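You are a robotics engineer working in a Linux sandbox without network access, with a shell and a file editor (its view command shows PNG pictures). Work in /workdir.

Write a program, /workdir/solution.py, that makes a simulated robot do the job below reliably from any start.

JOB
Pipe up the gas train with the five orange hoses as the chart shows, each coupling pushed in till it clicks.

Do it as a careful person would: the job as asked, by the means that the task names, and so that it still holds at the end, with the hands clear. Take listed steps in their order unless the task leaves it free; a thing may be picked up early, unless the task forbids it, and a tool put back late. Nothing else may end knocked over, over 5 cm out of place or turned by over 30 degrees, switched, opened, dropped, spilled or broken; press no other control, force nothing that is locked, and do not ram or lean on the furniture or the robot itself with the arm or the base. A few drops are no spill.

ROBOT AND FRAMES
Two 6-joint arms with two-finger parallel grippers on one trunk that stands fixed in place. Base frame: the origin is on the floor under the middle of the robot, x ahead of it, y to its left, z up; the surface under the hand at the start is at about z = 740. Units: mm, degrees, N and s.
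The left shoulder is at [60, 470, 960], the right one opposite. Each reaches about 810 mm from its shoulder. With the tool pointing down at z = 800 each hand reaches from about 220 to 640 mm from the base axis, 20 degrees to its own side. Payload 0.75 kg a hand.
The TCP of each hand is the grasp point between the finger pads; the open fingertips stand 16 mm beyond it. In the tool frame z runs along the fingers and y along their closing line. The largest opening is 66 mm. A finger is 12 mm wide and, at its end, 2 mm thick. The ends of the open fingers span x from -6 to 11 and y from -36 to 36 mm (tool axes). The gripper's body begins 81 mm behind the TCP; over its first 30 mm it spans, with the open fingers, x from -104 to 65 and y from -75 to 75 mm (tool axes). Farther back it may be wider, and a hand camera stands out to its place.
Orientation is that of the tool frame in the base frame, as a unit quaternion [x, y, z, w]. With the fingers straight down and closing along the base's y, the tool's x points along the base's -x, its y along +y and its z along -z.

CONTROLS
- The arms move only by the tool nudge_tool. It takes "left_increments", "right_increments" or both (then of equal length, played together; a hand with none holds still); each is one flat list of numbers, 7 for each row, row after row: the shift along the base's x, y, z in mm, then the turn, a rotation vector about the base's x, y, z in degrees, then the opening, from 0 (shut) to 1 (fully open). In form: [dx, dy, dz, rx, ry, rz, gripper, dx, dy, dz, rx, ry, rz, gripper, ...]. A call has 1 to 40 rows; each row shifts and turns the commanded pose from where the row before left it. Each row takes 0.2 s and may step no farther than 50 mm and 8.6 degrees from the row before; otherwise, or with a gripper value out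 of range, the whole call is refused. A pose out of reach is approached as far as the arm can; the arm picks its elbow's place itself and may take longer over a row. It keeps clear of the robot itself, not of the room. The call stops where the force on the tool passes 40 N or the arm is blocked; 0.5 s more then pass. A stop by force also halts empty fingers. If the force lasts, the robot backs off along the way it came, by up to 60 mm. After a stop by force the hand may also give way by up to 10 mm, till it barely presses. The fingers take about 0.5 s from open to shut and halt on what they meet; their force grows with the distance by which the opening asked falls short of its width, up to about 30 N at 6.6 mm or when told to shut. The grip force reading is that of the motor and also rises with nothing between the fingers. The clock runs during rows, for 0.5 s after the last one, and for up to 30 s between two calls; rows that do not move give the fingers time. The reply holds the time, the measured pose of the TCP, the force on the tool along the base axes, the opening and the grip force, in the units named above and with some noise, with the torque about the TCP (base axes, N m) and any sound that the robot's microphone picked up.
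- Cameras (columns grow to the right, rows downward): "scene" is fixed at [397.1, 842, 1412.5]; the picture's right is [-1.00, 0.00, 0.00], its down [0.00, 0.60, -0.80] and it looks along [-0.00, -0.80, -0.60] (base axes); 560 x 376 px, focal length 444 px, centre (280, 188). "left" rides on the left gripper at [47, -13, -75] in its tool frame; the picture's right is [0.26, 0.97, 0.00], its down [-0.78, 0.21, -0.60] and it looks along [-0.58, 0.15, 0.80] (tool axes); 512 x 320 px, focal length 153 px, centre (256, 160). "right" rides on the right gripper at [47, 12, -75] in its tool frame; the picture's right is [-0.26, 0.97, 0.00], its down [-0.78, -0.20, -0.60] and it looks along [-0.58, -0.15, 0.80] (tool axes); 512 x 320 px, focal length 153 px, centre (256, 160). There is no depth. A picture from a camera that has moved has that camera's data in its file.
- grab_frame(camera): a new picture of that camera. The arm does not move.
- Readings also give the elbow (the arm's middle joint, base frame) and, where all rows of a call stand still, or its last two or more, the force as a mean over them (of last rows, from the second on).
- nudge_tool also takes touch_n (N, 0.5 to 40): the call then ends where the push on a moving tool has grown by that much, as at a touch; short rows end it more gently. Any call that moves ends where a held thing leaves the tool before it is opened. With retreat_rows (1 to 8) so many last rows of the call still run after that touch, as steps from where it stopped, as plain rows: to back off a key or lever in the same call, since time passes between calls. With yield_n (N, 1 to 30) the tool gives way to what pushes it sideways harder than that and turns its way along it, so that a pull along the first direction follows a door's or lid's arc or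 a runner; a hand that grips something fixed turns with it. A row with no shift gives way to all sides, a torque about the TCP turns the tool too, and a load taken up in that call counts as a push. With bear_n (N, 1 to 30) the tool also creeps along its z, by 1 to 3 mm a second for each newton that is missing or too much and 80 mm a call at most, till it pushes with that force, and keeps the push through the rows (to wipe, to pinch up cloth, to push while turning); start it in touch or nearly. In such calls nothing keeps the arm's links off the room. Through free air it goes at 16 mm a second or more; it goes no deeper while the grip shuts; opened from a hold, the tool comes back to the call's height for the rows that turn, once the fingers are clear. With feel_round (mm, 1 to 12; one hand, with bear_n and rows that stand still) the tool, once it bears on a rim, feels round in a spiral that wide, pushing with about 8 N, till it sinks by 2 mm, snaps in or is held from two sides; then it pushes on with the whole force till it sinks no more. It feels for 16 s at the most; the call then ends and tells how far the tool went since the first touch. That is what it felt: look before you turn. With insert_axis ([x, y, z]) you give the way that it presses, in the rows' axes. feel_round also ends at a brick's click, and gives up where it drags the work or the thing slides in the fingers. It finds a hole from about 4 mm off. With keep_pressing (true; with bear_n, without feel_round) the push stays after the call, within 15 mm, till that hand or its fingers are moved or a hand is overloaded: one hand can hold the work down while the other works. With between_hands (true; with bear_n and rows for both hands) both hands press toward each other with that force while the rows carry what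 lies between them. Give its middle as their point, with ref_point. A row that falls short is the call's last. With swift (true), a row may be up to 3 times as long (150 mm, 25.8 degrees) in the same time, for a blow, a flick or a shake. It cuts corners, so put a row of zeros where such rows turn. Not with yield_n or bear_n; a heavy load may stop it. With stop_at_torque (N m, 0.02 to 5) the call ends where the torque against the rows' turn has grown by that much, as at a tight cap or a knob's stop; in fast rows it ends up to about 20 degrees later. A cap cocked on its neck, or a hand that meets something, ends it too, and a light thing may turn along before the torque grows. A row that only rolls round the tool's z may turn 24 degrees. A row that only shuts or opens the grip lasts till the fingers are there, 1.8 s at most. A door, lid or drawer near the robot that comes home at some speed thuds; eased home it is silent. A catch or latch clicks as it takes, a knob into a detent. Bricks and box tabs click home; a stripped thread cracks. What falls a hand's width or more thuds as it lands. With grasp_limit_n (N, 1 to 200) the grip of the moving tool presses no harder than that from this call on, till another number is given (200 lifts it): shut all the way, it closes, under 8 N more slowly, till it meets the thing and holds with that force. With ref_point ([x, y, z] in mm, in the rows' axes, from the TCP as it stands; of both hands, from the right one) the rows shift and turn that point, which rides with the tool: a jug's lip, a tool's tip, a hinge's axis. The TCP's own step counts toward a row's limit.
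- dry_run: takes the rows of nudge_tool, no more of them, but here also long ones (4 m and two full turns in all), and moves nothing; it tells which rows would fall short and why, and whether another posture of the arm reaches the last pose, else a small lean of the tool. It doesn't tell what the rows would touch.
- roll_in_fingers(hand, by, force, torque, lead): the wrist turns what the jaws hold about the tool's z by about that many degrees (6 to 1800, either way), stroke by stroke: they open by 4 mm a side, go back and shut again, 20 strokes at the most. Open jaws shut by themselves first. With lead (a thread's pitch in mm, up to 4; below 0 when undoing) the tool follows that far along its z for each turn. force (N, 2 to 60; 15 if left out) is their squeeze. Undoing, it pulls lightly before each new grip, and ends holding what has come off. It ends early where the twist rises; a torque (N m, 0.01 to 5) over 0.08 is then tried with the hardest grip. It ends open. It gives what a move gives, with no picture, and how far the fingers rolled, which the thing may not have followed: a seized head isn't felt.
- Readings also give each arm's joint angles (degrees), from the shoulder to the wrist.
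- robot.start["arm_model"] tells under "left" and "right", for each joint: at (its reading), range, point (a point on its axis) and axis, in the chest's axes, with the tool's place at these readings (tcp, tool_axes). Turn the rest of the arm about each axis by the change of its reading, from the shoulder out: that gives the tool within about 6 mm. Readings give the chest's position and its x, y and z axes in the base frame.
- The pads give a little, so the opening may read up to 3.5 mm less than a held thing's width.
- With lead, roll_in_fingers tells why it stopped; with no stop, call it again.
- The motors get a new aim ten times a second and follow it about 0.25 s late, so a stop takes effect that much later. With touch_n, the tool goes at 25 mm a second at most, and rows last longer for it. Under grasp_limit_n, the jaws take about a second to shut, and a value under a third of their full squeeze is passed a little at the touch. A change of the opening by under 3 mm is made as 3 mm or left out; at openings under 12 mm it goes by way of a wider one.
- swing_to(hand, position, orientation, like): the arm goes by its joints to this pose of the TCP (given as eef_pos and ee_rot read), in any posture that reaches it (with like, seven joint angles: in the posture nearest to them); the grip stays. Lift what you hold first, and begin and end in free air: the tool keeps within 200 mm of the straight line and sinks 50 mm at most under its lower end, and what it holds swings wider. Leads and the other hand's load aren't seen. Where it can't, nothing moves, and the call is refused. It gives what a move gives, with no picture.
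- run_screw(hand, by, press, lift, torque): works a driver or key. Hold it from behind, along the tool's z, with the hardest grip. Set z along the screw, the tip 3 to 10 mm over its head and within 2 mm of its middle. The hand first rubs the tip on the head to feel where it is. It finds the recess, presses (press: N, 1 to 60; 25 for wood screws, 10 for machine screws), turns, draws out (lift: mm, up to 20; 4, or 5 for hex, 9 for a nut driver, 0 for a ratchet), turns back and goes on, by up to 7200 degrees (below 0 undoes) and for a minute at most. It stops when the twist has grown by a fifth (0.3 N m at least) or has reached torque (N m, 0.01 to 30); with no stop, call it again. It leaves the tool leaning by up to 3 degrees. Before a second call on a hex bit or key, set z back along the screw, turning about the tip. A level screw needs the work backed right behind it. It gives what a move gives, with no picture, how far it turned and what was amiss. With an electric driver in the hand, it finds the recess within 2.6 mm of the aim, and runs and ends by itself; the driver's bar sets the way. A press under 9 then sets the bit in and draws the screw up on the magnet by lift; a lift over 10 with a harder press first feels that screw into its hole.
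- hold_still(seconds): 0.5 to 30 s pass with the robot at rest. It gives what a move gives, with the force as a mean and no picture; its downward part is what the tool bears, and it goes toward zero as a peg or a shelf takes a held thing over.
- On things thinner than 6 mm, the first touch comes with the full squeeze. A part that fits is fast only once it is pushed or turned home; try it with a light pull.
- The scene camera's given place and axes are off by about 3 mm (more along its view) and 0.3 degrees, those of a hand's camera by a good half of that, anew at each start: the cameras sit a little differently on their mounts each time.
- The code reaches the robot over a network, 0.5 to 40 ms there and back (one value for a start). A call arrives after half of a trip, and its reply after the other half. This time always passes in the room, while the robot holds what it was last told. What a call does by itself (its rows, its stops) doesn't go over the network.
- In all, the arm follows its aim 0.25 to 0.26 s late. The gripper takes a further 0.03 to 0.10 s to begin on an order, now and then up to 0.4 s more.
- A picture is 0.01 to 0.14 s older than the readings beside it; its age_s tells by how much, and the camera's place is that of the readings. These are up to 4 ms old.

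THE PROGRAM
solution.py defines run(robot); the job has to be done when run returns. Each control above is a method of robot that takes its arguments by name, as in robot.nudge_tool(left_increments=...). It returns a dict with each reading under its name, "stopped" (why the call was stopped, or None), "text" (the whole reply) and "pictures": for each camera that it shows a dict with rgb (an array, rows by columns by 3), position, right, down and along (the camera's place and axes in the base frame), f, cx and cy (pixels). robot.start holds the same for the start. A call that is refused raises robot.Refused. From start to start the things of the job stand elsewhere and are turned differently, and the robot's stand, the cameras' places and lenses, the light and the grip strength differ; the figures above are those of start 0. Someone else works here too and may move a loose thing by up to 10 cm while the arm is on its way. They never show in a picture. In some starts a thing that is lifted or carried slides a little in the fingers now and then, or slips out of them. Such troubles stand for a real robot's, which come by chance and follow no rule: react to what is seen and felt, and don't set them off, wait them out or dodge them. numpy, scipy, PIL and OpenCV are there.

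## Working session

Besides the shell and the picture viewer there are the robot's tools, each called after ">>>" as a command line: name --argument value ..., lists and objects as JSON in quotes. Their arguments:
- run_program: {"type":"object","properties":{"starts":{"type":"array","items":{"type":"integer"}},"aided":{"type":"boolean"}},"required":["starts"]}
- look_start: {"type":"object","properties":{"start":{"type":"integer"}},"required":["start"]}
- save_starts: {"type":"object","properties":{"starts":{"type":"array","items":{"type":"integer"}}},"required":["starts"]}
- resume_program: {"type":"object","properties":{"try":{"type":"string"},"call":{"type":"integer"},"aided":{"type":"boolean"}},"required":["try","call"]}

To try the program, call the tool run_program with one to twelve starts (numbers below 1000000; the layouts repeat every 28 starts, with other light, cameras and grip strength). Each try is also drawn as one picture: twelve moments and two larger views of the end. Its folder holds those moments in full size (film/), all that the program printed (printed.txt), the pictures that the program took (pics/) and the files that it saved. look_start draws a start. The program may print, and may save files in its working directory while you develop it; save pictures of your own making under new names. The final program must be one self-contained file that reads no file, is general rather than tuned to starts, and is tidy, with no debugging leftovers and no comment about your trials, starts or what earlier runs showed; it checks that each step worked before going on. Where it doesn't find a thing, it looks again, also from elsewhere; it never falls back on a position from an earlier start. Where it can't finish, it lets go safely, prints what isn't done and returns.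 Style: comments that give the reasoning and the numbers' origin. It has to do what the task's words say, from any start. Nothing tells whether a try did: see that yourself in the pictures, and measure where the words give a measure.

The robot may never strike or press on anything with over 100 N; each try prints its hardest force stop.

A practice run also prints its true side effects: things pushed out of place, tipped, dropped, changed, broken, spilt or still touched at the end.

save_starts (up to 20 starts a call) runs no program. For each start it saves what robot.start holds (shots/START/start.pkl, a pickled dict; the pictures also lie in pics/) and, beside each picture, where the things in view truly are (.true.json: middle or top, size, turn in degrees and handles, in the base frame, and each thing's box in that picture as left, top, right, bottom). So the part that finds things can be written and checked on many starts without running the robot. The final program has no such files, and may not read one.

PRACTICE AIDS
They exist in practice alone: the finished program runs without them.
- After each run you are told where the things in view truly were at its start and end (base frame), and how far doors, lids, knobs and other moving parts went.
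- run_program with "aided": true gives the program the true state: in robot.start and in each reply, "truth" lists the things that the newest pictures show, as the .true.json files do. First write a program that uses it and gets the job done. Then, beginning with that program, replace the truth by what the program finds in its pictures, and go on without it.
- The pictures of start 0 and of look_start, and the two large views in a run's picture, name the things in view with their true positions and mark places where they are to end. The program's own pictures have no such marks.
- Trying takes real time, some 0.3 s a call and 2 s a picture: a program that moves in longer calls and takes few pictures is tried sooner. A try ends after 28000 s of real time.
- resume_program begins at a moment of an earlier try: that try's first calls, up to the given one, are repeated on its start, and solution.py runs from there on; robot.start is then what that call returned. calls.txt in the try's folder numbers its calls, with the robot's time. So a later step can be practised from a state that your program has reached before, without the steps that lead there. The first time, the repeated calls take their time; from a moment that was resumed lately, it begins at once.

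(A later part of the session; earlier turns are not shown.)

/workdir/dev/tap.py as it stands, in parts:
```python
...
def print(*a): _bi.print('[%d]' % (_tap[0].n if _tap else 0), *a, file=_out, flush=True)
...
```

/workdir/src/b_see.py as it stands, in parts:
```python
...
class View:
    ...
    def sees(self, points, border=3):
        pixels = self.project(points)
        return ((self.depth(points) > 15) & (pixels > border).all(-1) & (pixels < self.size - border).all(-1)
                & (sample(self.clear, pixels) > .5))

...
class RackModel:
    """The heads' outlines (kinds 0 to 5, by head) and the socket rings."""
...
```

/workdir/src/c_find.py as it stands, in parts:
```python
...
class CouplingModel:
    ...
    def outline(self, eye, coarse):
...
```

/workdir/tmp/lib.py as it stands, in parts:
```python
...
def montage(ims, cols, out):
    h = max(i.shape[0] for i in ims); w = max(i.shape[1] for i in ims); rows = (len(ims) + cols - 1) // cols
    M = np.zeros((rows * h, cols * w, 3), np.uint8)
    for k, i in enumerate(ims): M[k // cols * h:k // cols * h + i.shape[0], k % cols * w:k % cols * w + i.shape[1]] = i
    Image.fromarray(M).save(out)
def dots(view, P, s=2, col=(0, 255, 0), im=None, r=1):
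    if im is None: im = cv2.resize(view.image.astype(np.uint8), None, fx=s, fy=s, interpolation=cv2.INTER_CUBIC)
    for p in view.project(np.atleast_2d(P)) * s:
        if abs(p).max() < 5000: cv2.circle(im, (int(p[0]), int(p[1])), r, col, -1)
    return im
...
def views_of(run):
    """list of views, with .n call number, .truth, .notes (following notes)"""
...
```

```bash
cd /workdir && awk -F'[][]' '$2>=320 && $2<=400' runs/022_start0/out.txt | cut -c1-210; echo ......; awk -F'[][]' '$2>=252 && $2<=292' runs/022_start2/out.txt | cut -c1-210
```

```text
[320] found [([457.0, -66.0, 749.0], 0.9, 0.0), ([335.0, -166.0, 747.0], 0.89, 0.0), ([409.0, 188.0, 750.0], 0.88, 0.0), ([487.0, 291.0, 749.0], 0.81, 0.0), ([441.0, 360.0, 746.0], 0.75, 0.0), ([488.0, 0.0, 749
[320] MOVE TRAP OUT left cost 3.3 [441.2 360.2 746.5] [-0.1  1.  -0.1] -138 [-23.5  34.2 103.6  16.9  50.2  51.1]
[322]    refind 0.77 [1.29, 1.23] [-0.6  1.9  0.7] [-0.1  1.   0. ] [-0.1  1.  -0.1]
[322]       true pick [440.0, 369.0, 747.0] seen-true [ 0.6 -6.9  0. ] tilt true 90 seen 90
[324]    refind 0.77 [1.25, 1.18] [ 0.2 -0.   0.1] [-0.1  1.   0. ] [-0.1  1.   0. ]
[324]       true pick [440.0, 369.0, 747.0] seen-true [ 0.7 -6.9  0. ] tilt true 90 seen 90
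[327]    refind 0.77 [1.27, 1.21] [-0.2 -0.2  0.4] [-0.1  1.  -0. ] [-0.1  1.   0. ]
[327]       true pick [440.0, 369.0, 747.0] seen-true [ 0.5 -7.   0. ] tilt true 90 seen 90
[328]    closed 14.5 [ 4.2 -0.2 13. ] slant 72.1
[330]       true held [424.0, 370.0, 818.0] seen-true [ 0.3 -7.7  0.2] tilt true 90 seen 89
[330]    held False 0.84 [0.84, 0.34, 0.45, 0.75, 0.76, 0.23, 0.31] [ 4.3 -1.  11.8] slant 71.0 side -0.5
[330]    seat az -40 [-37.1  32.5 102.    5.9 -25.7  -3.9] from [-25.2  24.5 104.7  17.4  61.5  49.6]
[335]       true held [490.0, 95.0, 920.0] seen-true [-3.7 -9.3  0.3] tilt true 2 seen 0
[335]    held False 0.75 [0.75, 0.39, 0.37, 0.67, 0.68, 0.32, 0.29] [ 4.1 -1.  11.9] slant 70.2 side -0.1
[337]       true held [555.0, 96.0, 901.0] seen-true [ -3.1 -10.6   0.9] tilt true 2 seen 0
[337]    held False 0.81 [0.81, 0.4, 0.4, 0.67, 0.7, 0.41, 0.32] [ 3.9 -0.9 12.4] slant 70.1 side -0.1
[337]    sight True [  0.7 110.    1.4] miss [ 0.3  0.5 12.1] tilt [0.3 0.3] fk-seen [-0.1 -0.2  0. ]
[341]       true held [556.0, 96.0, 892.0] seen-true [ -3.5 -10.7   0.9] tilt true 2 seen 0
[341]    held True 0.84 [0.85, 0.46, 0.4, 0.77, 0.74, 0.3, 0.31] [ 3.9 -0.9 12.3] slant 70.1 side -0.0
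[341]    sight True [  0.7 125.    0.7] miss [0.7 0.8 3.1] tilt [0.1 0. ] fk-seen [ 0.1  0.  -0. ]
[345]    spot [0. 0.] poised [-0.2  0.   2. ] landed [ 0.4 -0.3 -1.8] [-0.4  0.7  3.2]
[346]    spot [0. 0.] poised [-0.2  0.   2. ] landed [ 1.6  0.  -2.9] [-6.1  1.3  7.5]
[351]    spot [1.5 0. ] poised [ 1.7 -0.6  2.3] landed [ 2.4 -0.7 -0.7] [-9.2  0.7  6.2]
[355]    spot [-2.  0.] poised [-1.9 -0.1  3.4] landed [-0.3 -1.2 -0. ] [-2.8  0.7  4.9]
[359]    spot [0.8 0.2] poised [1.1 0.4 2.9] landed [ 1.5 -0.  -2.2] [-1.5  0.7  4.1]
[360]    spot [0.8 0.2] poised [1.1 0.4 2.9] landed [ 2.4 -0.1 -2.9] [-7.   1.4  7.8]
[364]    spot [3.  0.2] poised [2.7 0.6 2.6] landed [3.2 0.4 0. ] [-6.2  1.1  6.3]
[369]    spot [-0.8 -0.2] poised [-1.1 -1.2  1.6] landed [ 0.4 -0.5 -1.8] [-5.1  1.2  3.5]
[370]    spot [-0.8 -0.2] poised [-1.1 -1.2  1.6] landed [ 1.5 -0.4 -3. ] [-9.6  1.6  7.2]
[374]    spot [-3.  0.] poised [-3.2 -0.5  2.1] landed [-2.7 -0.1 -1.6] [-11.2   1.5   5.3]
[375]    spot [-3.  0.] poised [-3.2 -0.5  2.1] landed [-1.   0.1 -1.5] [-12.3   1.8   8.5]
[378]       true held [554.0, 97.0, 896.0] seen-true [-3.3 -9.9 -0.3] tilt true 2 seen 6
[378]    held True 0.79 [0.82, 0.54, 0.44, 0.71, 0.78, 0.35, 0.34] [ 4.1 -1.  12.5] slant 69.9 side -0.2
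[378]    sight True [  0.7 124.    1. ] miss [-4.3  0.5  6. ] tilt [-5.9 -0.8] fk-seen [-0.1 -0.   0.1]
[382]       true held [555.0, 95.0, 893.0] seen-true [ -3.7 -10.4  -0. ] tilt true 4 seen 0
[382]    held True 0.77 [0.83, 0.45, 0.43, 0.69, 0.8, 0.35, 0.37] [ 4.1 -0.9 12.5] slant 69.9 side -0.3
[382]    sight True [  0.7 125.    0.3] miss [ 0.3 -0.8  3.2] tilt [ 0.1 -0.4] fk-seen [0.1 0.2 0.3]
[386]    spot [0. 0.] poised [-0.3  0.3  1.4] landed [ 0.2  0.2 -0.8] [-5.5  1.2  5.6]
[390]    spot [1.5 0. ] poised [ 1.4 -0.2  3.6] landed [ 1.9 -0.5 -0.4] [-5.6  1.3  6.5]
[395]    spot [-1.8  0. ] poised [-1.6  0.5  2.1] landed [-0.6 -0.1 -2. ] [-9.5  1.2  5. ]
[396]    spot [-1.8  0. ] poised [-1.6  0.5  2.1] landed [ 0.9 -0.2 -1.8] [-9.3  1.3  7.1]
[399]    spot [-2.5 -0.2] poised [-2.4 -0.6  3.5] landed [-1.9 -0.5 -2.4] [-5.8  2.   3.8]
[400]    spot [-2.5 -0.2] poised [-2.4 -0.6  3.5] landed [ 0.  -0.5 -2.4] [-9.9  1.7  8.2]
......
[252]    close 2 [([404.7, 20.4, 762.2], [-0.31, 0.16, -0.93], 0.6)]
[252]       true end [402.0, 16.0, 763.0] seen-true [ 2.7  4.4 -0.8] tilt true 21 seen 21
[252] MOVE FLASK OUT right cost 0.7 [404.7  20.4 762.2] [-0.3  0.2 -0.9] None [ 64.3  49.1  81.3 115.4 -33.9 -65.7]
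[257]    refind 0.64 [0.82, 0.42] [-0.4  1.4  0.5] [-0.3  0.2 -0.9] [-0.3  0.2 -0.9]
[257]       true pick [402.0, 16.0, 763.0] seen-true [ 2.3  5.8 -0.3] tilt true 21 seen 21
[259]    refind 0.42 [0.76, 0.7] [-0.5 -0.1  0.1] [-0.3  0.2 -0.9] [-0.3  0.2 -0.9]
[259]       true pick [402.0, 16.0, 763.0] seen-true [ 1.8  5.7 -0.2] tilt true 21 seen 21
[262]    refind 0.62 [0.68, 0.51] [-0.3 -0.2  0.2] [-0.3  0.2 -0.9] [-0.3  0.2 -0.9]
[262]       true pick [402.0, 16.0, 763.0] seen-true [1.5 5.4 0. ] tilt true 21 seen 21
[263]    closed 12.7 [ 9.  -0.8  6.7] slant 60.4
[265]       true held [400.0, 18.0, 803.0] seen-true [2.  5.9 0.1] tilt true 22 seen 22
[265]    held False 0.72 [0.6, 0.33, 0.25, 0.4, 0.38, 0.14, 0.21] [10.3  0.8  5.1] slant 61.0 side 1.3
[265]    seat az -21 [ 40.5  30.8  96.5  99.7 -51.1 -65.2] from [ 64.8  44.6  81.3 120.2 -36.5 -71.9]
[267]       true held [490.0, -249.0, 923.0] seen-true [ 6.2  6.2 -0. ] tilt true 0 seen 1
[267]    held False 0.78 [0.77, 0.28, 0.35, 0.69, 0.62, 0.2, 0.27] [10.2  0.7  5. ] slant 61.4 side 1.6
[269]       true held [556.0, -251.0, 903.0] seen-true [ 5.9  5.8 -0.5] tilt true 1 seen 0
[269]    held False 0.75 [0.75, 0.34, 0.26, 0.66, 0.56, 0.27, 0.23] [10.1  0.6  5.1] slant 61.4 side 1.4
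[269]    sight False [ 0.4 12.   2.8] miss [ 1.9 -1.9 12.7] tilt [ 0.1 -0.1] fk-seen [-1.4  0.4  0.1]
[273]       true held [555.0, -248.0, 895.0] seen-true [ 6.2  6.1 -0.2] tilt true 1 seen 0
[273]    held True 0.74 [0.73, 0.32, 0.21, 0.53, 0.57, 0.32, 0.24] [10.2  0.6  5.1] slant 61.3 side 1.4
[273]    sight False [ 0.5 16.   4.6] miss [0.2 1.1 5. ] tilt [0.4 0.2] fk-seen [-1.7  0.4 -0.1]
[277]       true held [554.0, -249.0, 893.0] seen-true [ 6.3  6.3 -0.5] tilt true 1 seen 0
[277]    held True 0.67 [0.66, 0.39, 0.35, 0.6, 0.43, 0.32, 0.22] [10.2  0.6  5.1] slant 61.3 side 1.3
[277]    sight False [ 0.5 17.   3.5] miss [-0.3  0.   2.7] tilt [0.2 0.3] fk-seen [-1.3  0.4 -0.2]
[281]       true held [555.0, -247.0, 894.0] seen-true [ 6.2  6.1 -0.3] tilt true 1 seen 1
[281]    held True 0.73 [0.72, 0.41, 0.27, 0.62, 0.62, 0.33, 0.23] [10.1  0.6  5.1] slant 61.2 side 1.2
[281]    sight False [ 0.6 17.   2.7] miss [-0.1  2.1  3.9] tilt [0.4 0.4] fk-seen [-1.4  0.2 -0.6]
[283]       true held [555.0, -249.0, 892.0] seen-true [ 5.9  5.7 -0.4] tilt true 1 seen 0
[283]    held True 0.71 [0.73, 0.41, 0.3, 0.55, 0.53, 0.27, 0.22] [10.3  0.6  5.1] slant 61.5 side 1.1
[283]    sight False [ 0.5 17.   4. ] miss [ 0.1 -0.4  1.8] tilt [-0.4  0.1] fk-seen [-1.8  0.2 -0.3]
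[287]       true held [555.0, -250.0, 893.0] seen-true [ 5.6  6.6 -0.3] tilt true 2 seen 0
[287]    held True 0.70 [0.7, 0.34, 0.32, 0.61, 0.55, 0.28, 0.24] [10.2  0.6  5.1] slant 61.3 side 1.1
[287]    sight False [ 0.5 17.   2. ] miss [ 0.2 -0.5  2.9] tilt [0.3 0.1] fk-seen [-1.5  0.1 -0.6]
[290] Looking again: the stem could not be lined up
```

```bash
cd /workdir && for s in 0 1 3 4 5; do echo "== $s"; grep -E "spot|MOVE|SEATED|Looking|sight" runs/022_start$s/out.txt | awk '/sight/{last=$0;next} /MOVE/{print $1,$2,$3,$4,$5; next} /spot/{ if(last!=""){split(last,a,"miss"); print "     miss" substr(a[2],1,36); last=""} sub(/ +spot/,"",$0); print; next} {print}' | cut -c1-110 | head -${N:-75}; done 2>&1 | head -260
```

```text
== 0
[28] MOVE WASHER OUT left
     miss [ 0.5 -0.1  2.7] tilt [-0.1 -0. ] f
[53] [0. 0.] poised [0.5 0.5 2.5] landed [ 1.2 -0.4 -2.3] [-4.8 -0.2  3.8]
[54] [0. 0.] poised [0.5 0.5 2.5] landed [ 2.5 -0.1 -3.4] [-8.7  0.1  7.7]
[58] [-1.2  0. ] poised [-1.4 -0.4  2.4] landed [-0.6 -0.3 -1.4] [1.1 0.6 4.1]
[59] [-1.2  0. ] poised [-1.4 -0.4  2.4] landed [ 0.6 -0.5 -3.8] [-1.9  0.4  6.5]
[68] SEATED WASHER OUT True 0.04801833228395935 0
[82] MOVE DRYER IN left
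     miss [ 0.1 -0.   4.1] tilt [ 0.3 -0.1] f
[101] [0. 0.] poised [ 0.3 -0.3  2.8] landed [ 0.  -0.1 -1.5] [-2.9  2.8  5.1]
[102] [0. 0.] poised [ 0.3 -0.3  2.8] landed [ 0.7 -0.2 -1.6] [-6.9  5.9  9.3]
[106] [-1.5  0. ] poised [-1.8 -0.4  2. ] landed [-1.6 -1.   0.2] [-2.2  2.9  5. ]
[111] [1.8 0. ] poised [ 1.3 -0.5  3.1] landed [ 1.5 -0.  -1.4] [-3.   1.7  5.1]
[112] [1.8 0. ] poised [ 1.3 -0.5  3.1] landed [ 2.2 -0.2 -1.5] [-6.1  4.9  8.7]
[116] [2.5 0.2] poised [2.7 0.4 2.4] landed [ 2.2 -0.  -1.6] [-3.2  2.1  4.9]
[117] [2.5 0.2] poised [2.7 0.4 2.4] landed [ 3.2 -0.1 -1.5] [-6.   5.2  8.9]
[120] [-0.5  0.5] poised [-0.6  0.9  1.6] landed [-0.   0.2 -0.3] [-1.7  2.2  5. ]
[123] [-3.  0.] poised [-3.   0.1  3.1] landed [-2.6 -0.3 -0.1] [-2.6  2.6  5.6]
[126] [1.  0.5] poised [1.  0.4 1.2] landed [ 1.3  0.2 -0.9] [ 0.9 -0.5  3.4]
     miss [-0.3 -0.5  4.1] tilt [-0.  0.] fk-
[135] [0. 0.] poised [ 0.3 -0.3  2.5] landed [ 0.3 -0.1 -2.5] [ 0.7 -0.4  2.7]
[136] [0. 0.] poised [ 0.3 -0.3  2.5] landed [ 0.7 -0.4 -3.2] [-4.9  3.8  7.4]
[141] [-1.5  0. ] poised [-1.8  0.9  2. ] landed [-1.   0.6 -1.3] [-1.5  2.6  4.5]
[144] [1.8 0. ] poised [ 1.7 -0.   3.5] landed [ 1.6 -0.4 -1.2] [-2.2  1.   6.1]
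[149] [-1.5 -0.2] poised [-2.1 -0.4  2.3] landed [-1.3 -1.4 -0.5] [-0.7 -0.   4. ]
[153] [-0.2  0.2] poised [-0.4  0.1  2.9] landed [ 0.2 -0.4 -2.2] [0.2 0.3 3.4]
[154] [-0.2  0.2] poised [-0.4  0.1  2.9] landed [ 0.6 -0.5 -2.3] [-4.9  3.3  7.6]
[158] [2.8 0. ] poised [2.7 0.1 3.2] landed [ 2.3 -0.8 -0.7] [-5.9  4.8  6.7]
[163] [-3.2  0. ] poised [-3.   0.1  1. ] landed [-2.2 -0.4 -0.7] [-0.2 -0.2  3.9]
     miss [-0.4 -0.1  3.6] tilt [-0.1 -0.1] f
[170] [0. 0.] poised [ 0.2 -0.1  2.7] landed [ 0.3 -0.1 -2.3] [-1.2  0.7  4. ]
[171] [0. 0.] poised [ 0.2 -0.1  2.7] landed [ 0.7 -0.4 -2.3] [-5.1  3.9  8.3]
[176] [-1.5  0. ] poised [-2.  -0.9  2.9] landed [-0.4 -0.2 -1.9] [0.8 0.1 3.6]
[177] [-1.5  0. ] poised [-2.  -0.9  2.9] landed [ 0.4 -0.1 -3.4] [-1.1  1.   6.3]
[182] [2. 0.] poised [ 2.4 -0.9  3.6] landed [ 2.2 -0.7 -0.3] [-2.5  1.5  5.8]
[186] [-1.2  0.2] poised [-1.5  0.4  2.2] landed [-0.5  0.3 -1.8] [-1.1  2.1  4.4]
[187] [-1.2  0.2] poised [-1.5  0.4  2.2] landed [-0.3  0.1 -3.6] [-1.5  3.6  5.8]
[197] SEATED DRYER IN True -0.3607011738811252 0
[206] MOVE BUBBLER IN right
     miss [0.1 1.1 4. ] tilt [0.1 0.1] fk-see
[230] [0. 0.] poised [-0.8 -0.6  1.4] landed [ 0.  -0.2 -2.7] [-9.  -0.4  5.4]
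[231] [0. 0.] poised [-0.8 -0.6  1.4] landed [ 1.4  0.  -3.4] [-9.9 -0.1  7.6]
[236] [1. 0.] poised [ 1.1 -1.3  1.8] landed [ 1.1  0.1 -2.2] [-4.   0.4  3.7]
[237] [1. 0.] poised [ 1.1 -1.3  1.8] landed [ 2.2  0.  -2.5] [-9.  -1.   8.3]
[242] [1.  0.2] poised [0.6 1.3 3.3] landed [ 1.5  0.3 -2.9] [-3.6  0.4  4.1]
[243] [1.  0.2] poised [0.6 1.3 3.3] landed [ 2.5 -0.1 -3.9] [-8.  -0.5  7.8]
[265] SEATED BUBBLER IN True -0.14259561809558363 0
[280] MOVE FLASK OUT right
     miss [-0.8  0.5  2.6] tilt [-0.3 -0.1] f
[301] [0. 0.] poised [-0.2 -0.4  2.7] landed [-0.1  0.  -2.4] [-3.6 -1.   5.5]
[302] [0. 0.] poised [-0.2 -0.4  2.7] landed [ 1.7  0.6 -4.4] [-4.3 -1.9  8.1]
[311] SEATED FLASK OUT True -0.15761341214465574 0
[320] MOVE TRAP OUT left
     miss [0.7 0.8 3.1] tilt [0.1 0. ] fk-see
[345] [0. 0.] poised [-0.2  0.   2. ] landed [ 0.4 -0.3 -1.8] [-0.4  0.7  3.2]
[346] [0. 0.] poised [-0.2  0.   2. ] landed [ 1.6  0.  -2.9] [-6.1  1.3  7.5]
[351] [1.5 0. ] poised [ 1.7 -0.6  2.3] landed [ 2.4 -0.7 -0.7] [-9.2  0.7  6.2]
[355] [-2.  0.] poised [-1.9 -0.1  3.4] landed [-0.3 -1.2 -0. ] [-2.8  0.7  4.9]
[359] [0.8 0.2] poised [1.1 0.4 2.9] landed [ 1.5 -0.  -2.2] [-1.5  0.7  4.1]
[360] [0.8 0.2] poised [1.1 0.4 2.9] landed [ 2.4 -0.1 -2.9] [-7.   1.4  7.8]
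[364] [3.  0.2] poised [2.7 0.6 2.6] landed [3.2 0.4 0. ] [-6.2  1.1  6.3]
[369] [-0.8 -0.2] poised [-1.1 -1.2  1.6] landed [ 0.4 -0.5 -1.8] [-5.1  1.2  3.5]
[370] [-0.8 -0.2] poised [-1.1 -1.2  1.6] landed [ 1.5 -0.4 -3. ] [-9.6  1.6  7.2]
[374] [-3.  0.] poised [-3.2 -0.5  2.1] landed [-2.7 -0.1 -1.6] [-11.2   1.5   5.3]
[375] [-3.  0.] poised [-3.2 -0.5  2.1] landed [-1.   0.1 -1.5] [-12.3   1.8   8.5]
     miss [ 0.3 -0.8  3.2] tilt [ 0.1 -0.4] f
[386] [0. 0.] poised [-0.3  0.3  1.4] landed [ 0.2  0.2 -0.8] [-5.5  1.2  5.6]
[390] [1.5 0. ] poised [ 1.4 -0.2  3.6] landed [ 1.9 -0.5 -0.4] [-5.6  1.3  6.5]
[395] [-1.8  0. ] poised [-1.6  0.5  2.1] landed [-0.6 -0.1 -2. ] [-9.5  1.2  5. ]
[396] [-1.8  0. ] poised [-1.6  0.5  2.1] landed [ 0.9 -0.2 -1.8] [-9.3  1.3  7.1]
[399] [-2.5 -0.2] poised [-2.4 -0.6  3.5] landed [-1.9 -0.5 -2.4] [-5.8  2.   3.8]
[400] [-2.5 -0.2] poised [-2.4 -0.6  3.5] landed [ 0.  -0.5 -2.4] [-9.9  1.7  8.2]
[403] [2.5 0.2] poised [2.8 0.1 2.7] landed [ 3.9 -0.2 -0.2] [-1.2  0.9  5.2]
[408] [ 0.2 -0.2] poised [-0.   0.9  2.1] landed [ 1.4 -0.7 -0.5] [-7.   1.5  4.2]
[413] [ 0.  -0.8] poised [ 0.2 -1.6  2.6] landed [ 1.2 -2.4 -0.3] [-3.9  0.1  3.8]
== 1
[28] MOVE TRAP IN left
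     miss [ 0.2 -0.2  3.7] tilt [-0.  -0.5] f
[48] [0. 0.] poised [ 0.2 -0.2  3.2] landed [-0.1  0.  -2.2] [ 0.2 -0.2  3.4]
[49] [0. 0.] poised [ 0.2 -0.2  3.2] landed [ 0.  -0.4 -3.9] [-1.5  0.7  7.2]
[58] SEATED TRAP IN True 0.0347876622148533 0
[71] MOVE NITROGEN OUT left
     miss [0.2 0.1 4.5] tilt [0.3 0.1] fk-see
[90] [0. 0.] poised [-0.2  0.4  0.8] landed [-0.2 -0.4 -2.3] [-2.7  1.9  5.2]
[91] [0. 0.] poised [-0.2  0.4  0.8] landed [ 1.2 -0.4 -2.5] [-6.   4.3 10.5]
[96] [1.5 0. ] poised [1.2 0.9 2. ] landed [ 0.3 -0.2 -2.3] [-0.7  1.6  4.4]
[97] [1.5 0. ] poised [1.2 0.9 2. ] landed [ 1.4 -1.  -4.4] [-4.2  3.8  9.3]
[106] SEATED NITROGEN OUT True 0.08866321677749056 0
[117] MOVE DRYER IN right
     miss [0.1 0.2 4.1] tilt [-0.2 -0.6] fk-s
[145] [0. 0.] poised [-0.5 -0.9  3.4] landed [ 0.4 -0.2 -2.2] [-2.6  0.8  4.3]
[146] [0. 0.] poised [-0.5 -0.9  3.4] landed [ 1.6 -0.5 -2.1] [-2.4  0.8  6.5]
[151] [1. 0.] poised [ 1.2 -1.4  1.1] landed [ 2.2 -1.5 -0.7] [-1.7  0.4  4.7]
[156] [0.5 0.2] poised [-0.2 -1.   3.9] landed [ 1.1 -0.6 -1.2] [-1.3  0.8  4.2]
[159] [1.  0.2] poised [0.7 0.1 1.7] landed [ 1.3  0.3 -2.4] [-1.1  0.9  3.8]
[160] [1.  0.2] poised [0.7 0.1 1.7] landed [ 2.1  0.1 -4.6] [-6.5  2.8  6.5]
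[170] SEATED DRYER IN True -0.05789577792484124 0
[190] MOVE WASHER OUT left
     miss [-0.8 -0.2  2.7] tilt [-0.   0.5] f
[213] [0. 0.] poised [-0.2 -0.4  3.3] landed [-0.   0.2 -2.9] [-1.5  2.   4.8]
[214] [0. 0.] poised [-0.2 -0.4  3.3] landed [ 1.3 -0.5 -4.4] [-3.4  3.6  8.3]
[223] SEATED WASHER OUT True -0.4129172187796257 0
[232] MOVE BUBBLER IN right
     miss [0.  0.  2.9] tilt [ 0.1 -0.3] fk-s
[256] [0. 0.] poised [-0.4  1.   1.5] landed [ 1.1 -0.9 -2.2] [-4.6  0.1  3.7]
[257] [0. 0.] poised [-0.4  1.   1.5] landed [ 2.2 -0.6 -3.2] [-10.3  -0.7   8.1]
[262] [1. 0.] poised [-0.3  0.5  0.8] landed [ 2.1 -0.4 -1.3] [-12.9  -0.    6. ]
[263] [1. 0.] poised [-0.3  0.5  0.8] landed [ 4.4  0.1 -1.6] [-11.8  -0.5   8. ]
[268] [1.5 0. ] poised [ 1.9 -0.4  3.9] landed [ 2.9 -0.3 -0.3] [-6.   0.4  5.2]
[272] [-2.  -0.2] poised [-2.1  0.2  2. ] landed [-0.6  0.2  0.4] [-1.8 -0.6  5.3]
[277] [ 0.5 -0.2] poised [1.3 0.4 4. ] landed [ 2.  -0.8 -0. ] [-3.   0.4  4.6]
[282] [-0.5 -0.8] poised [-1.2 -1.1  0.5] landed [ 0.5 -0.7  0.3] [-4.7  0.3  4.1]
[287] [ 0.2 -0.8] poised [ 0.8 -1.3  2.9] landed [ 1.3 -1.   0.2] [-0.5  0.6  4.5]
     miss [-1.   0.9  2.9] tilt [-0.2 -0.4] f
[297] [0. 0.] poised [-0.3 -0.1  2.5] landed [-0.2 -0.5 -1.8] [-4.   0.5  3.7]
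[298] [0. 0.] poised [-0.3 -0.1  2.5] landed [ 0.8 -0.2 -3.3] [-10.9   0.3   7.7]
[303] [1.5 0. ] poised [2.5 0.3 5.7] landed [ 1.9  0.1 -0.8] [-7.5  0.2  6.6]
[308] [-2.  0.] poised [-3.5 -0.3  0.1] landed [-0.5 -1.  -0.3] [-5.2 -0.5  4.8]
[313] [-1.5  0. ] poised [-0.9  0.6  2.8] landed [-0.7  0.5 -0.7] [1.1 0.3 4.2]
[318] [1. 0.] poised [0.6 1.1 1.6] landed [ 0.4 -0.1 -2.6] [-2.7 -0.   4.1]
[319] [1. 0.] poised [0.6 1.1 1.6] landed [ 1.   0.1 -4.1] [-9.6 -0.7  8.6]
[328] SEATED BUBBLER IN True 0.5804613278429542 0
[343] MOVE FLASK OUT right
     miss [-0.3 -0.3  1.1] tilt [ 0.3 -0.8] f
[365] [0. 0.] poised [ 0.4 -0.9  0.3] landed [ 1.1 -1.1 -0.5] [-3.7 -2.9  6.1]
[370] [-1.  0.] poised [-0.5  0.9  2.8] landed [ 0.9  1.9 -0.3] [-1.7 -0.4  4.2]
[375] [-1.8 -0.2] poised [-1.  -1.7  3.8] landed [-1.2 -0.3 -2.4] [-1.8  0.3  5.2]
[376] [-1.8 -0.2] poised [-1.  -1.7  3.8] landed [-0.7  0.1 -6.6] [-3.1 -1.9  7.3]
[385] SEATED FLASK OUT True -0.027132803742347278 0
[394] MOVE TRAP OUT left
     miss [0.2 0.1 3.6] tilt [ 0.1 -0.1] fk-s
[420] [0. 0.] poised [ 0.4 -0.1  2.9] landed [-0.  -0.5 -2.1] [-1.3  2.8  4.7]
[421] [0. 0.] poised [ 0.4 -0.1  2.9] landed [ 0.  -0.6 -2.7] [-2.7  9.9  8.2]
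[426] [-1.2  0. ] poised [-0.9 -1.4  4.9] landed [-0.9 -0.4 -2.2] [-0.1  1.   3. ]
[427] [-1.2  0. ] poised [-0.9 -1.4  4.9] landed [-0.3 -0.5 -3.8] [-1.7  4.6  6.8]
[435] SEATED TRAP OUT True -0.2877148349955405 0
[448] MOVE WASHER IN left
     miss [0.  1.  1.4] tilt [-0.1  0.3] fk-s
[471] [0. 0.] poised [-0.7  0.4  2.6] landed [-1.2 -0.2 -2.9] [-2.1  0.1  4.9]
[472] [0. 0.] poised [-0.7  0.4  2.6] landed [ 0.2  0.  -4.3] [-6.6 -1.4 10. ]
[482] SEATED WASHER IN True -0.2614884277877536 0
[491] MOVE DRYER OUT left
     miss [-0.9 -1.6  2.6] tilt [-0.1  0.2] f
[514] [0. 0.] poised [1.1 0.5 2.3] landed [-0.   0.1 -2.1] [-0.1  0.   3. ]
[515] [0. 0.] poised [1.1 0.5 2.3] landed [ 0.5 -0.6 -3.3] [-2.2  1.7  5.5]
[520] [-1.  0.] poised [0.1 0.3 6.6] landed [-1.7  0.3 -1.7] [ 0.8 -0.6  2.3]
[521] [-1.  0.] poised [0.1 0.3 6.6] landed [-1.6 -0.2 -2.3] [-4.7  5.4  6.5]
[526] [-1.8  0. ] poised [-1.1  0.9  4.3] landed [-1.3 -2.2 -0.2] [-0.5  1.4  2.6]
[531] [-2.  -0.2] poised [-2.  -0.9  1.8] landed [-2.3 -0.3 -2.2] [-3.9  5.3  4.5]
[532] [-2.  -0.2] poised [-2.  -0.9  1.8] landed [-1.6 -0.6 -2.2] [-4.2  3.9  7. ]
[535] [ 2.2 -0.2] poised [2.1 0.2 1.3] landed [ 2.8 -0.9 -0.5] [ 0.6 -1.1  2.9]
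== 3
[32] MOVE WASHER OUT left
     miss [ 0.4 -0.   4.1] tilt [0.2 0.1] fk-
[53] [0. 0.] poised [ 0.1 -0.4  3.3] landed [ 0.5 -0.2 -1.8] [-0.7  0.2  3.9]
[54] [0. 0.] poised [ 0.1 -0.4  3.3] landed [ 1.2 -0.  -1.8] [-6.   1.9  8.5]
[59] [1.5 0. ] poised [1.5 0.6 2.7] landed [ 2.7 -0.5  0. ] [-7.8  2.1  5.3]
[64] [-1.5  0. ] poised [-3.3 -0.5  0.4] landed [ 0.6 -0.5 -0.1] [-5.8  1.8  4.8]
[69] [-1.2  0.2] poised [-1.2 -0.7  2.6] landed [ 0.1 -1.3 -0. ] [-0.4  0.6  4.7]
[74] [-1.   0.5] poised [-1.7  2.   1.6] landed [-0.1  1.3 -0. ] [-4.5  1.2  6.4]
[78] [-0.8  0.5] poised [-1.1  0.6  1.6] landed [ 0.1  0.3 -0.4] [-3.9  0.9  5.8]
[83] [ 2.2 -0.2] poised [ 2.  -0.   1.8] landed [ 2.6  0.1 -0.1] [-0.6  0.1  4.6]
     miss [-1.6  0.3  1.4] tilt [-0.2  0.2] f
[94] [0. 0.] poised [-0.6  0.2  2.5] landed [ 0.4 -0.5 -1.7] [-5.   2.2  4.3]
[95] [0. 0.] poised [-0.6  0.2  2.5] landed [ 1.5 -0.5 -2. ] [-14.1   3.8   9.3]
[100] [1.2 0. ] poised [ 0.6  1.3 -0.2] landed [ 1.6 -0.2 -1.9] [-10.    2.1   5.1]
[101] [1.2 0. ] poised [ 0.6  1.3 -0.2] landed [ 2.3 -0.2 -1.9] [-13.7   2.5   8.4]
[106] [ 1.2 -0.2] poised [1.5 0.6 4. ] landed [ 2.2 -0.2 -2.3] [-4.6  1.5  3.8]
[107] [ 1.2 -0.2] poised [1.5 0.6 4. ] landed [ 2.4 -0.4 -2.7] [-12.5   3.2   8.6]
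[112] [-2.2  0. ] poised [-1.8 -0.1  3.4] landed [-0.8 -0.4 -0.5] [-3.8  1.   3.8]
[117] [ 0.8 -0.5] poised [0.5 0.2 2.3] landed [ 1.7 -0.3 -2.1] [-4.4  2.2  3.7]
[118] [ 0.8 -0.5] poised [0.5 0.2 2.3] landed [ 2.8 -0.1 -2.8] [-11.5   3.1   7.5]
[123] [ 2.5 -0.2] poised [2.5 0.4 1.8] landed [ 2.8 -0.3 -2.3] [-6.5  2.6  4. ]
[124] [ 2.5 -0.2] poised [2.5 0.4 1.8] landed [ 3.2 -0.4 -2.9] [-14.1   3.7   9. ]
[129] [-3.  0.] poised [-2.3 -0.1  2.3] landed [-1.4 -0.  -0.4] [-4.2  1.1  3.4]
     miss [-0.4 -0.7  2. ] tilt [ 0.  -0.1] f
[140] [0. 0.] poised [0.7 1.8 4. ] landed [ 1.9 -0.1 -2. ] [-7.5  2.4  5.1]
[141] [0. 0.] poised [0.7 1.8 4. ] landed [ 2.3 -0.  -2.4] [-13.8   3.4   8.9]
[146] [-0.2  0. ] poised [-0.8 -0.4  2.9] landed [ 1.7 -0.4 -1. ] [-4.6  1.9  4.2]
[150] [1.2 0. ] poised [1.4 0.1 2. ] landed [ 2.5 -0.5 -1.1] [-7.9  1.6  4.5]
[155] [-1.8  0.2] poised [-1.9  2.2  3.4] landed [ 1.  -0.4 -0.6] [-4.4  2.   4.4]
[160] [-2.  0.] poised [-2.2  0.7  2. ] landed [-0.4 -1.6  0.4] [-5.7  2.2  4.9]
[164] [-0.2  0. ] poised [-0.2  0.2  2.1] landed [ 1.5 -0.7 -0.8] [-3.4  1.9  3.8]
[169] [2.5 0. ] poised [ 2.3 -0.5  4.6] landed [ 2.7 -0.3 -1.2] [-8.4  2.4  6.5]
     miss [-0.2  0.1  1.1] tilt [-0.2  0.2] f
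[179] [0. 0.] poised [-0.  -0.7  1.8] landed [ 0.8 -0.2 -2.3] [-6.1  2.1  4. ]
[180] [0. 0.] poised [-0.  -0.7  1.8] landed [ 2.3 -0.3 -3.3] [-13.9   4.1   8.5]
[185] [-1.2  0.2] poised [-0.6  1.   1.6] landed [ 0.3  0.3 -0.7] [-4.4  1.6  3.9]
[190] [1.8 0. ] poised [ 1.5 -1.4  1.9] landed [ 2.8 -1.7 -0.2] [-8.3  2.3  5.4]
[195] [1.8 0.2] poised [1.9 0.7 4.8] landed [ 1.6 -0.3 -2.3] [-4.7  1.3  4. ]
[196] [1.8 0.2] poised [1.9 0.7 4.8] landed [ 2.3 -0.5 -3.2] [-10.3   2.8   8.6]
[201] [-2.  0.] poised [-1.8  0.8  1.7] landed [1.1 0.  0.9] [-4.7  1.9  4.7]
[206] [-2.  -0.2] poised [-2.3  2.   1.7] landed [ 1.2 -0.2  0.4] [-4.3  1.7  4.5]
[211] [-2.  -0.5] poised [-2.7  0.8  1.8] landed [-0.1 -1.6  1.5] [-6.2  2.5  6.9]
[213] Looking again: the socket's bore was not found
[229] MOVE BUBBLER IN right
     miss [-0.1  0.   3.3] tilt [ 0.3 -0.1] f
[253] [0. 0.] poised [-0.8 -0.4  1.5] landed [ 0.9 -0.2 -0.7] [-2.9  1.3  5.2]
[258] [1.2 0. ] poised [-0.2 -1.   2.3] landed [ 2.9 -0.8 -1.8] [-0.9 -0.   4.7]
[259] [1.2 0. ] poised [-0.2 -1.   2.3] landed [ 3.7 -0.3 -4.1] [-5.   0.6  8.2]
[286] SEATED BUBBLER IN True -0.3227998716984075 0
[315] MOVE FLASK OUT right
     miss [0.  0.3 2.6] tilt [ 0.6 -0.3] fk-s
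[337] [0. 0.] poised [ 0.6 -0.9  1.8] landed [-0.  -0.7 -3.3] [-0.2  0.6  2.7]
[338] [0. 0.] poised [ 0.6 -0.9  1.8] landed [ 0.6 -0.4 -7.4] [-4.7  0.8  8.2]
[389] SEATED FLASK OUT True -0.2962084659586708 1
[400] MOVE WASHER IN left
     miss [-0.  -0.9  4.7] tilt [-0.   0.2] f
[423] [0. 0.] poised [-0.4 -0.2  2.1] landed [ 0.  -0.2 -2.9] [-1.1  1.1  3.8]
[424] [0. 0.] poised [-0.4 -0.2  2.1] landed [ 1.3 -0.4 -3.6] [-2.6  1.6  6.4]
[434] SEATED WASHER IN False 1.9012235853759876 0
[449] MOVE TRAP OUT right
     miss [0.  0.8 2.1] tilt [0.1 0.6] fk-see
[486] [0. 0.] poised [ 0.5 -0.6  2.6] landed [ 0.8 -0.4 -0.2] [-3.2 -6.2  5. ]
[489] [-1.2  0. ] poised [-1.5 -0.2  1.3] landed [ 0.3  0.8 -0. ] [-2.9 -6.   4.5]
[494] [1.8 0.2] poised [2.  1.7 2.6] landed [ 2.3  0.8 -0.6] [-3.  -5.1  4.7]
[498] [1.8 0. ] poised [2.  0.  2.3] landed [ 2.4  0.6 -0.4] [-3.5 -5.8  5.1]
[502] [-0.2  0.5] poised [-0.2  0.6  2.5] landed [ 0.4  0.6 -0.3] [-3.  -6.5  4.9]
[507] [-2.8  0. ] poised [-2.8  0.1  2.8] landed [-1.8  0.1 -0.1] [-3.8 -6.4  5.7]
[512] [3. 0.] poised [ 3.1 -0.3  2.5] landed [ 4.3 -0.  -1.2] [-2.6 -5.5  4.5]
     miss [0.2 0.9 3.5] tilt [1.  0.6] fk-see
[521] [0. 0.] poised [ 0.5 -0.7  1.7] landed [1.  0.2 0. ] [-4.3 -6.9  5.2]
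[526] [-1.2  0. ] poised [-1.5  0.9  5.7] landed [-1.   0.4 -2.4] [-1.6 -0.6  4.4]
[527] [-1.2  0. ] poised [-1.5  0.9  5.7] landed [-0.9  0.2 -4.2] [-3.4 -4.9  7.6]
[556] SEATED TRAP OUT True -0.0923863218030192 0
[565] MOVE DRYER IN right
     miss [-0.7  0.2  3.2] tilt [-0.  -0.2] f
== 4
[28] MOVE WASHER OUT left
     miss [ 0.3 -0.4  2. ] tilt [0.1 0.1] fk-
[49] [0. 0.] poised [0.2 0.1 3.3] landed [ 1.  -0.4 -2.2] [0.2 0.8 4.1]
[50] [0. 0.] poised [0.2 0.1 3.3] landed [ 1.9 -0.5 -3.3] [-4.5  1.3  8. ]
[55] [-1.5  0. ] poised [-1.2 -0.5  2.7] landed [-0.2 -0.6 -0.7] [0.4 0.3 4.7]
[59] [1.8 0. ] poised [ 2.1 -0.3  2.1] landed [ 2.9 -1.  -0.9] [-6.9  0.3  5.2]
[63] [-2.2  0.2] poised [-2.3  0.5  2.1] landed [-0.6 -0.3 -0.2] [-2.8  0.8  4.5]
[68] [0.5 0. ] poised [0.8 0.6 3.8] landed [ 1.3 -0.2 -1.8] [-1.1  0.5  3.5]
[69] [0.5 0. ] poised [0.8 0.6 3.8] landed [ 2.3 -0.5 -3.5] [-4.9  1.1  7.7]
[90] SEATED WASHER OUT True 0.04976904035925145 0
[112] MOVE DRYER IN right
     miss [-0.2 -0.3  2.2] tilt [0.1 0.3] fk-
[136] [0. 0.] poised [-0.6 -0.2  1.8] landed [ 0.5 -0.3 -2.1] [-3.8 -2.   4.4]
[137] [0. 0.] poised [-0.6 -0.2  1.8] landed [ 1.3 -0.  -2.3] [-5.6 -4.7  8.2]
[141] [1.2 0. ] poised [ 1.5 -0.4  3.2] landed [ 1.8 -0.  -2.2] [-2.3 -0.9  4.3]
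[142] [1.2 0. ] poised [ 1.5 -0.4  3.2] landed [ 2.9  0.1 -2.4] [-5.  -2.8  7.7]
[147] [-2.  0.] poised [-2.3  0.4  1.8] landed [-1.3  0.6 -0.8] [-2.4 -1.7  4.4]
[151] [0.2 0.2] poised [ 0.1 -0.2  3.3] landed [ 1.8 -0.1 -2.3] [-1. -1.  4.]
[152] [0.2 0.2] poised [ 0.1 -0.2  3.3] landed [ 2.1 -0.2 -4.2] [-2.6 -2.6  6.6]
[173] SEATED DRYER IN True -0.3040997226997888 0
[184] MOVE DRYER OUT right
     miss [-0.8  0.6  3.7] tilt [-0.1 -0. ] f
[215] [0. 0.] poised [-0.8  0.3  2.4] landed [ 0.3  0.2 -1.6] [-2.4 -0.   4.3]
[216] [0. 0.] poised [-0.8  0.3  2.4] landed [ 1.5  0.1 -4.1] [-3.8 -0.4  6.7]
[225] SEATED DRYER OUT True 1.6254553114041528 0
[240] MOVE FLASK IN right
     miss [0.3 0.7 3.1] tilt [ 0.  -0.1] fk-s
[262] [0. 0.] poised [-1.2  1.   2.1] landed [ 0.4  0.1 -2.2] [-3.8 -1.5  5. ]
[263] [0. 0.] poised [-1.2  1.   2.1] landed [ 2.1  0.1 -4.2] [-4.  -2.8  8.1]
[273] SEATED FLASK IN True -0.2969395876307317 0
[282] MOVE BUBBLER IN right
```

```bash
cd /workdir && grep -l "feel_round\|bear_n" dev/*.py tmp/*.py runs/*/calls.txt 2>/dev/null | head; ls dev; awk -F'[][]' '$2>=53 && $2<=68' runs/022_start0/out.txt | cut -c1-160;  awk -F'[][]' '$2>=240 && $2<=266' runs/022_start0/out.txt | cut -c1-160; awk -F'[][]' '$2>=423 && $2<=435' runs/022_start3/out.txt | cut -c1-160; awk -F'[][]' '$2>=337 && $2<=390' runs/022_start3/out.txt | cut -c1-160
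```

```text
dev/e3.py
dev/e5.py
base.py
e10.py
e2.py
e3.py
e4.py
e5.py
e6.py
e7.py
e8.py
e9.py
f_job_old.py
tap.py
vis0.py
[53]    spot [0. 0.] poised [0.5 0.5 2.5] landed [ 1.2 -0.4 -2.3] [-4.8 -0.2  3.8]
[54]    spot [0. 0.] poised [0.5 0.5 2.5] landed [ 2.5 -0.1 -3.4] [-8.7  0.1  7.7]
[58]    spot [-1.2  0. ] poised [-1.4 -0.4  2.4] landed [-0.6 -0.3 -1.4] [1.1 0.6 4.1]
[59]    spot [-1.2  0. ] poised [-1.4 -0.4  2.4] landed [ 0.6 -0.5 -3.8] [-1.9  0.4  6.5]
[60]    push 5 0 [-0.9  0.3 -3.1] [4.4 1.1 6.7] 
[61]    push 7 0 [-0.7  0.6 -4. ] [ 0.8  1.  12.6] 
[62]    push 10 0 [-0.5  0.5 -4.5] [ 0.8  0.7 15.9] 
[63]    push 12 0 [-1.5  0.2 -9.3] [ 1.9  1.1 17.5] heard: snap
[67]    standing 0.61 orange 1.00 gap 0.0
[67]       true seat [555.0, 210.0, 877.0] seen-true [ 0.4 -9.3  0.1] tilt true 1 seen 0
[68] SEATED WASHER OUT True 0.04801833228395935 0
[242]    spot [1.  0.2] poised [0.6 1.3 3.3] landed [ 1.5  0.3 -2.9] [-3.6  0.4  4.1]
[243]    spot [1.  0.2] poised [0.6 1.3 3.3] landed [ 2.5 -0.1 -3.9] [-8.  -0.5  7.8]
[244]    push 5 0 [-0.5  0.4 -3.3] [-1.3  0.5  8.4] 
[245]    push 7 0 [-0.1  0.1 -4.4] [-6.1  1.2 15.8] 
[246]    push 10 0 [ 0.   0.  -4.6] [-6.1  0.8 19.6] 
[247]    push 12 0 [ 0.1 -0.1 -4.9] [-4.5  1.1 22. ] 
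[248]    push 14 0 [ 0.1 -0.2 -5.2] [-2.6  0.9 25.5] 
[252]    standing 0.74 orange 1.00 gap 5.5
[256]    behind 5.4867014145080475 7.7
[257]    push 9 0 [ 0.6  0.1 -1.1] [ 3.7  0.5 16.6] 
[258]    push 12 0 [ 0.6  0.1 -1.6] [ 1.6  0.9 21.4] 
[259]    push 14 0 [ 0.3  0.1 -2.4] [ 1.1  0.6 25. ] 
[260]    push 16 0 [-1.9 -0.1 -9.8] [ 0.8  0.5 26.4] heard: snap
[264]    standing 0.64 orange 1.00 gap -0.1
[264]       true seat [555.0, -112.0, 877.0] seen-true [ -5.4 -10.3   0.1] tilt true 1 seen 0
[265] SEATED BUBBLER IN True -0.14259561809558363 0
[423]    spot [0. 0.] poised [-0.4 -0.2  2.1] landed [ 0.  -0.2 -2.9] [-1.1  1.1  3.8]
[424]    spot [0. 0.] poised [-0.4 -0.2  2.1] landed [ 1.3 -0.4 -3.6] [-2.6  1.6  6.4]
[425]    push 5 0 [-1.8  0.1 -4.3] [-2.7  0.8  9.8] 
[426]    push 8 0 [-1.2  0.2 -4.9] [-5.8  0.8 17.4] 
[427]    push 11 0 [-1.4 -0.1 -5.8] [-4.1  0.6 19.6] 
[428]    push 13 0 [-1.3  0.  -6. ] [-4.4  0.8 24. ] 
[429]    push 16 0 [-1.6  0.2 -7.1] [-4.5  1.  27.6] 
[433]    standing 0.73 orange 1.00 gap 1.9
[433]       true seat [506.0, 104.0, 879.0] seen-true [-3.2 -1.9 -1.9] tilt true 2 seen 0
[434] SEATED WASHER IN False 1.9012235853759876 0
[337]    spot [0. 0.] poised [ 0.6 -0.9  1.8] landed [-0.  -0.7 -3.3] [-0.2  0.6  2.7]
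[338]    spot [0. 0.] poised [ 0.6 -0.9  1.8] landed [ 0.6 -0.4 -7.4] [-4.7  0.8  8.2]
[339]    push 5 0 [-0.2 -0.1 -0. ] [ 4.3 -0.3  8. ] 
[340]    push 8 0 [-0.2 -0.1 -0.2] [ 5.1 -0.3 10.6] 
[341]    push 11 0 [-0.1 -0.2 -0.5] [ 1.7  0.8 17.3] 
[342]    push 13 0 [ 0.1 -0.4 -0.6] [ 3.3  0.8 20.1] 
[343]    push 16 0 [ 0.2 -0.3 -0.8] [ 2.8  0.6 23. ] 
[347]    standing 0.44 orange 1.00 gap 4.1
[351]    behind 4.122301613207696 7.3
[352]    push 9 0 [-0.5 -0.1 -1. ] [ 0.4  0.9 14.3] 
[353]    push 12 0 [-0.4 -0.2 -1.1] [ 1.7  0.6 18. ] 
[354]    push 14 0 [-0.2 -0.3 -1.2] [ 2.6  1.1 20.6] 
[355]    push 16 0 [-0.5 -0.2 -1.5] [ 4.4  0.7 21.8] 
[356]    push 19 0 [-0.2 -0.4 -1.7] [ 2.1  1.9 26.2] 
[357]    push 22 0 [-0.4 -0.5 -2.4] [ 2.   1.6 29.7] 
[358]    push 24 0 [-0.3 -0.4 -2.4] [ 5.6  1.3 31.1] 
[359]    push 26 0 [-0.3 -0.4 -2.7] [ 6.6  1.4 33.8] 
[360] STOP right stopped in row 4 (right hand): the force on the tool passed its limit at 48 N (the readings are from after the stop); the commanded pose is now
[360]    push 29 0 [ 0.1  0.1 -2.3] [ 2.9  1.7 37.6] 
[364]    standing 0.45 orange 1.00 gap 3.0
[364]       true seat [503.0, -400.0, 882.0] seen-true [-2.1 -1.4 -4.9] tilt true 6 seen 0
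[368]    standing 0.41 orange 0.99 gap 6.0
[373]    behind 5.976556944563413 7.3
[374]    push 9 0 [-0.3 -0.  -0.7] [ 0.8  1.4 15.8] 
[375]    push 12 0 [-0.3 -0.2 -0.8] [ 2.3  2.3 19.9] 
[376]    push 14 0 [-0.3  0.  -1. ] [ 2.2  2.1 24.2] 
[377]    push 16 0 [-0.4 -0.1 -1.2] [ 3.5  0.9 26.9] 
[378]    push 19 0 [-0.6  0.3 -2. ] [ 5.7  1.9 28.1] 
[379]    push 22 0 [-1.4 -0.1 -4.6] [ 5.5  2.9 31.6] 
[380]    push 24 0 [-1.5  0.3 -4.9] [ 6.2  2.9 35.7] 
[381]    push 21 2 [-1.4  0.2 -5. ] [ 1.7  1.7 34.9] 
[382]    push 21 4 [-1.2  0.5 -5.3] [-3.4 -0.6 36. ] 
[383]    push 21 6 [-0.7  0.2 -7. ] [-5.1 -1.9 36.8] 
[384]    push 21 8 [ 0.3 -0.1 -9.9] [-4.3 -2.4 36.4] heard: snap
[388]    standing 0.43 orange 1.00 gap -0.3
[388]       true seat [505.0, -399.0, 877.0] seen-true [-4.  -2.6  0.1] tilt true 0 seen 0
[389] SEATED FLASK OUT True -0.2962084659586708 1
```

```bash
cd /workdir && ls -la --time-style=full-iso runs/022_start*/log.pkl | cut -c30-; cat > tmp/v1.py <<'EOF'
exec(open('/workdir/tmp/lib.py').read())
V={v.n:v for v in views_of('022_start2')}
ims=[]
for n in (267,273):
    v=V[n];o,A=v.rack
    P,_,_,K=RackModel({'BUBBLER IN','TRAP OUT','WASHER IN'}).outline((v.eye-o)@A,False);P=o+P@A.T;s=v.sees(P)
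    im=dots(v,P[s&(K<6)],2);im=dots(v,P[s&(K>=6)],2,(255,0,255),im);ims.append(im);print(n,(s&(K<6)).sum(),(s&(K>=6)).sum())
montage(ims,1,'/workdir/tmp/a.png')
EOF
python tmp/v1.py
```

```text
9236 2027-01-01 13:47:34.000493570 +0000 runs/022_start0/log.pkl
6866 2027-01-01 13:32:57.948451690 +0000 runs/022_start1/log.pkl
5089 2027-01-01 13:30:50.884445615 +0000 runs/022_start2/log.pkl
5744 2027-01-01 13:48:48.332497124 +0000 runs/022_start3/log.pkl
9754 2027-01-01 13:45:04.084486404 +0000 runs/022_start4/log.pkl
5612 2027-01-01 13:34:28.280456008 +0000 runs/022_start5/log.pkl
267 26 77
273 16 71
```

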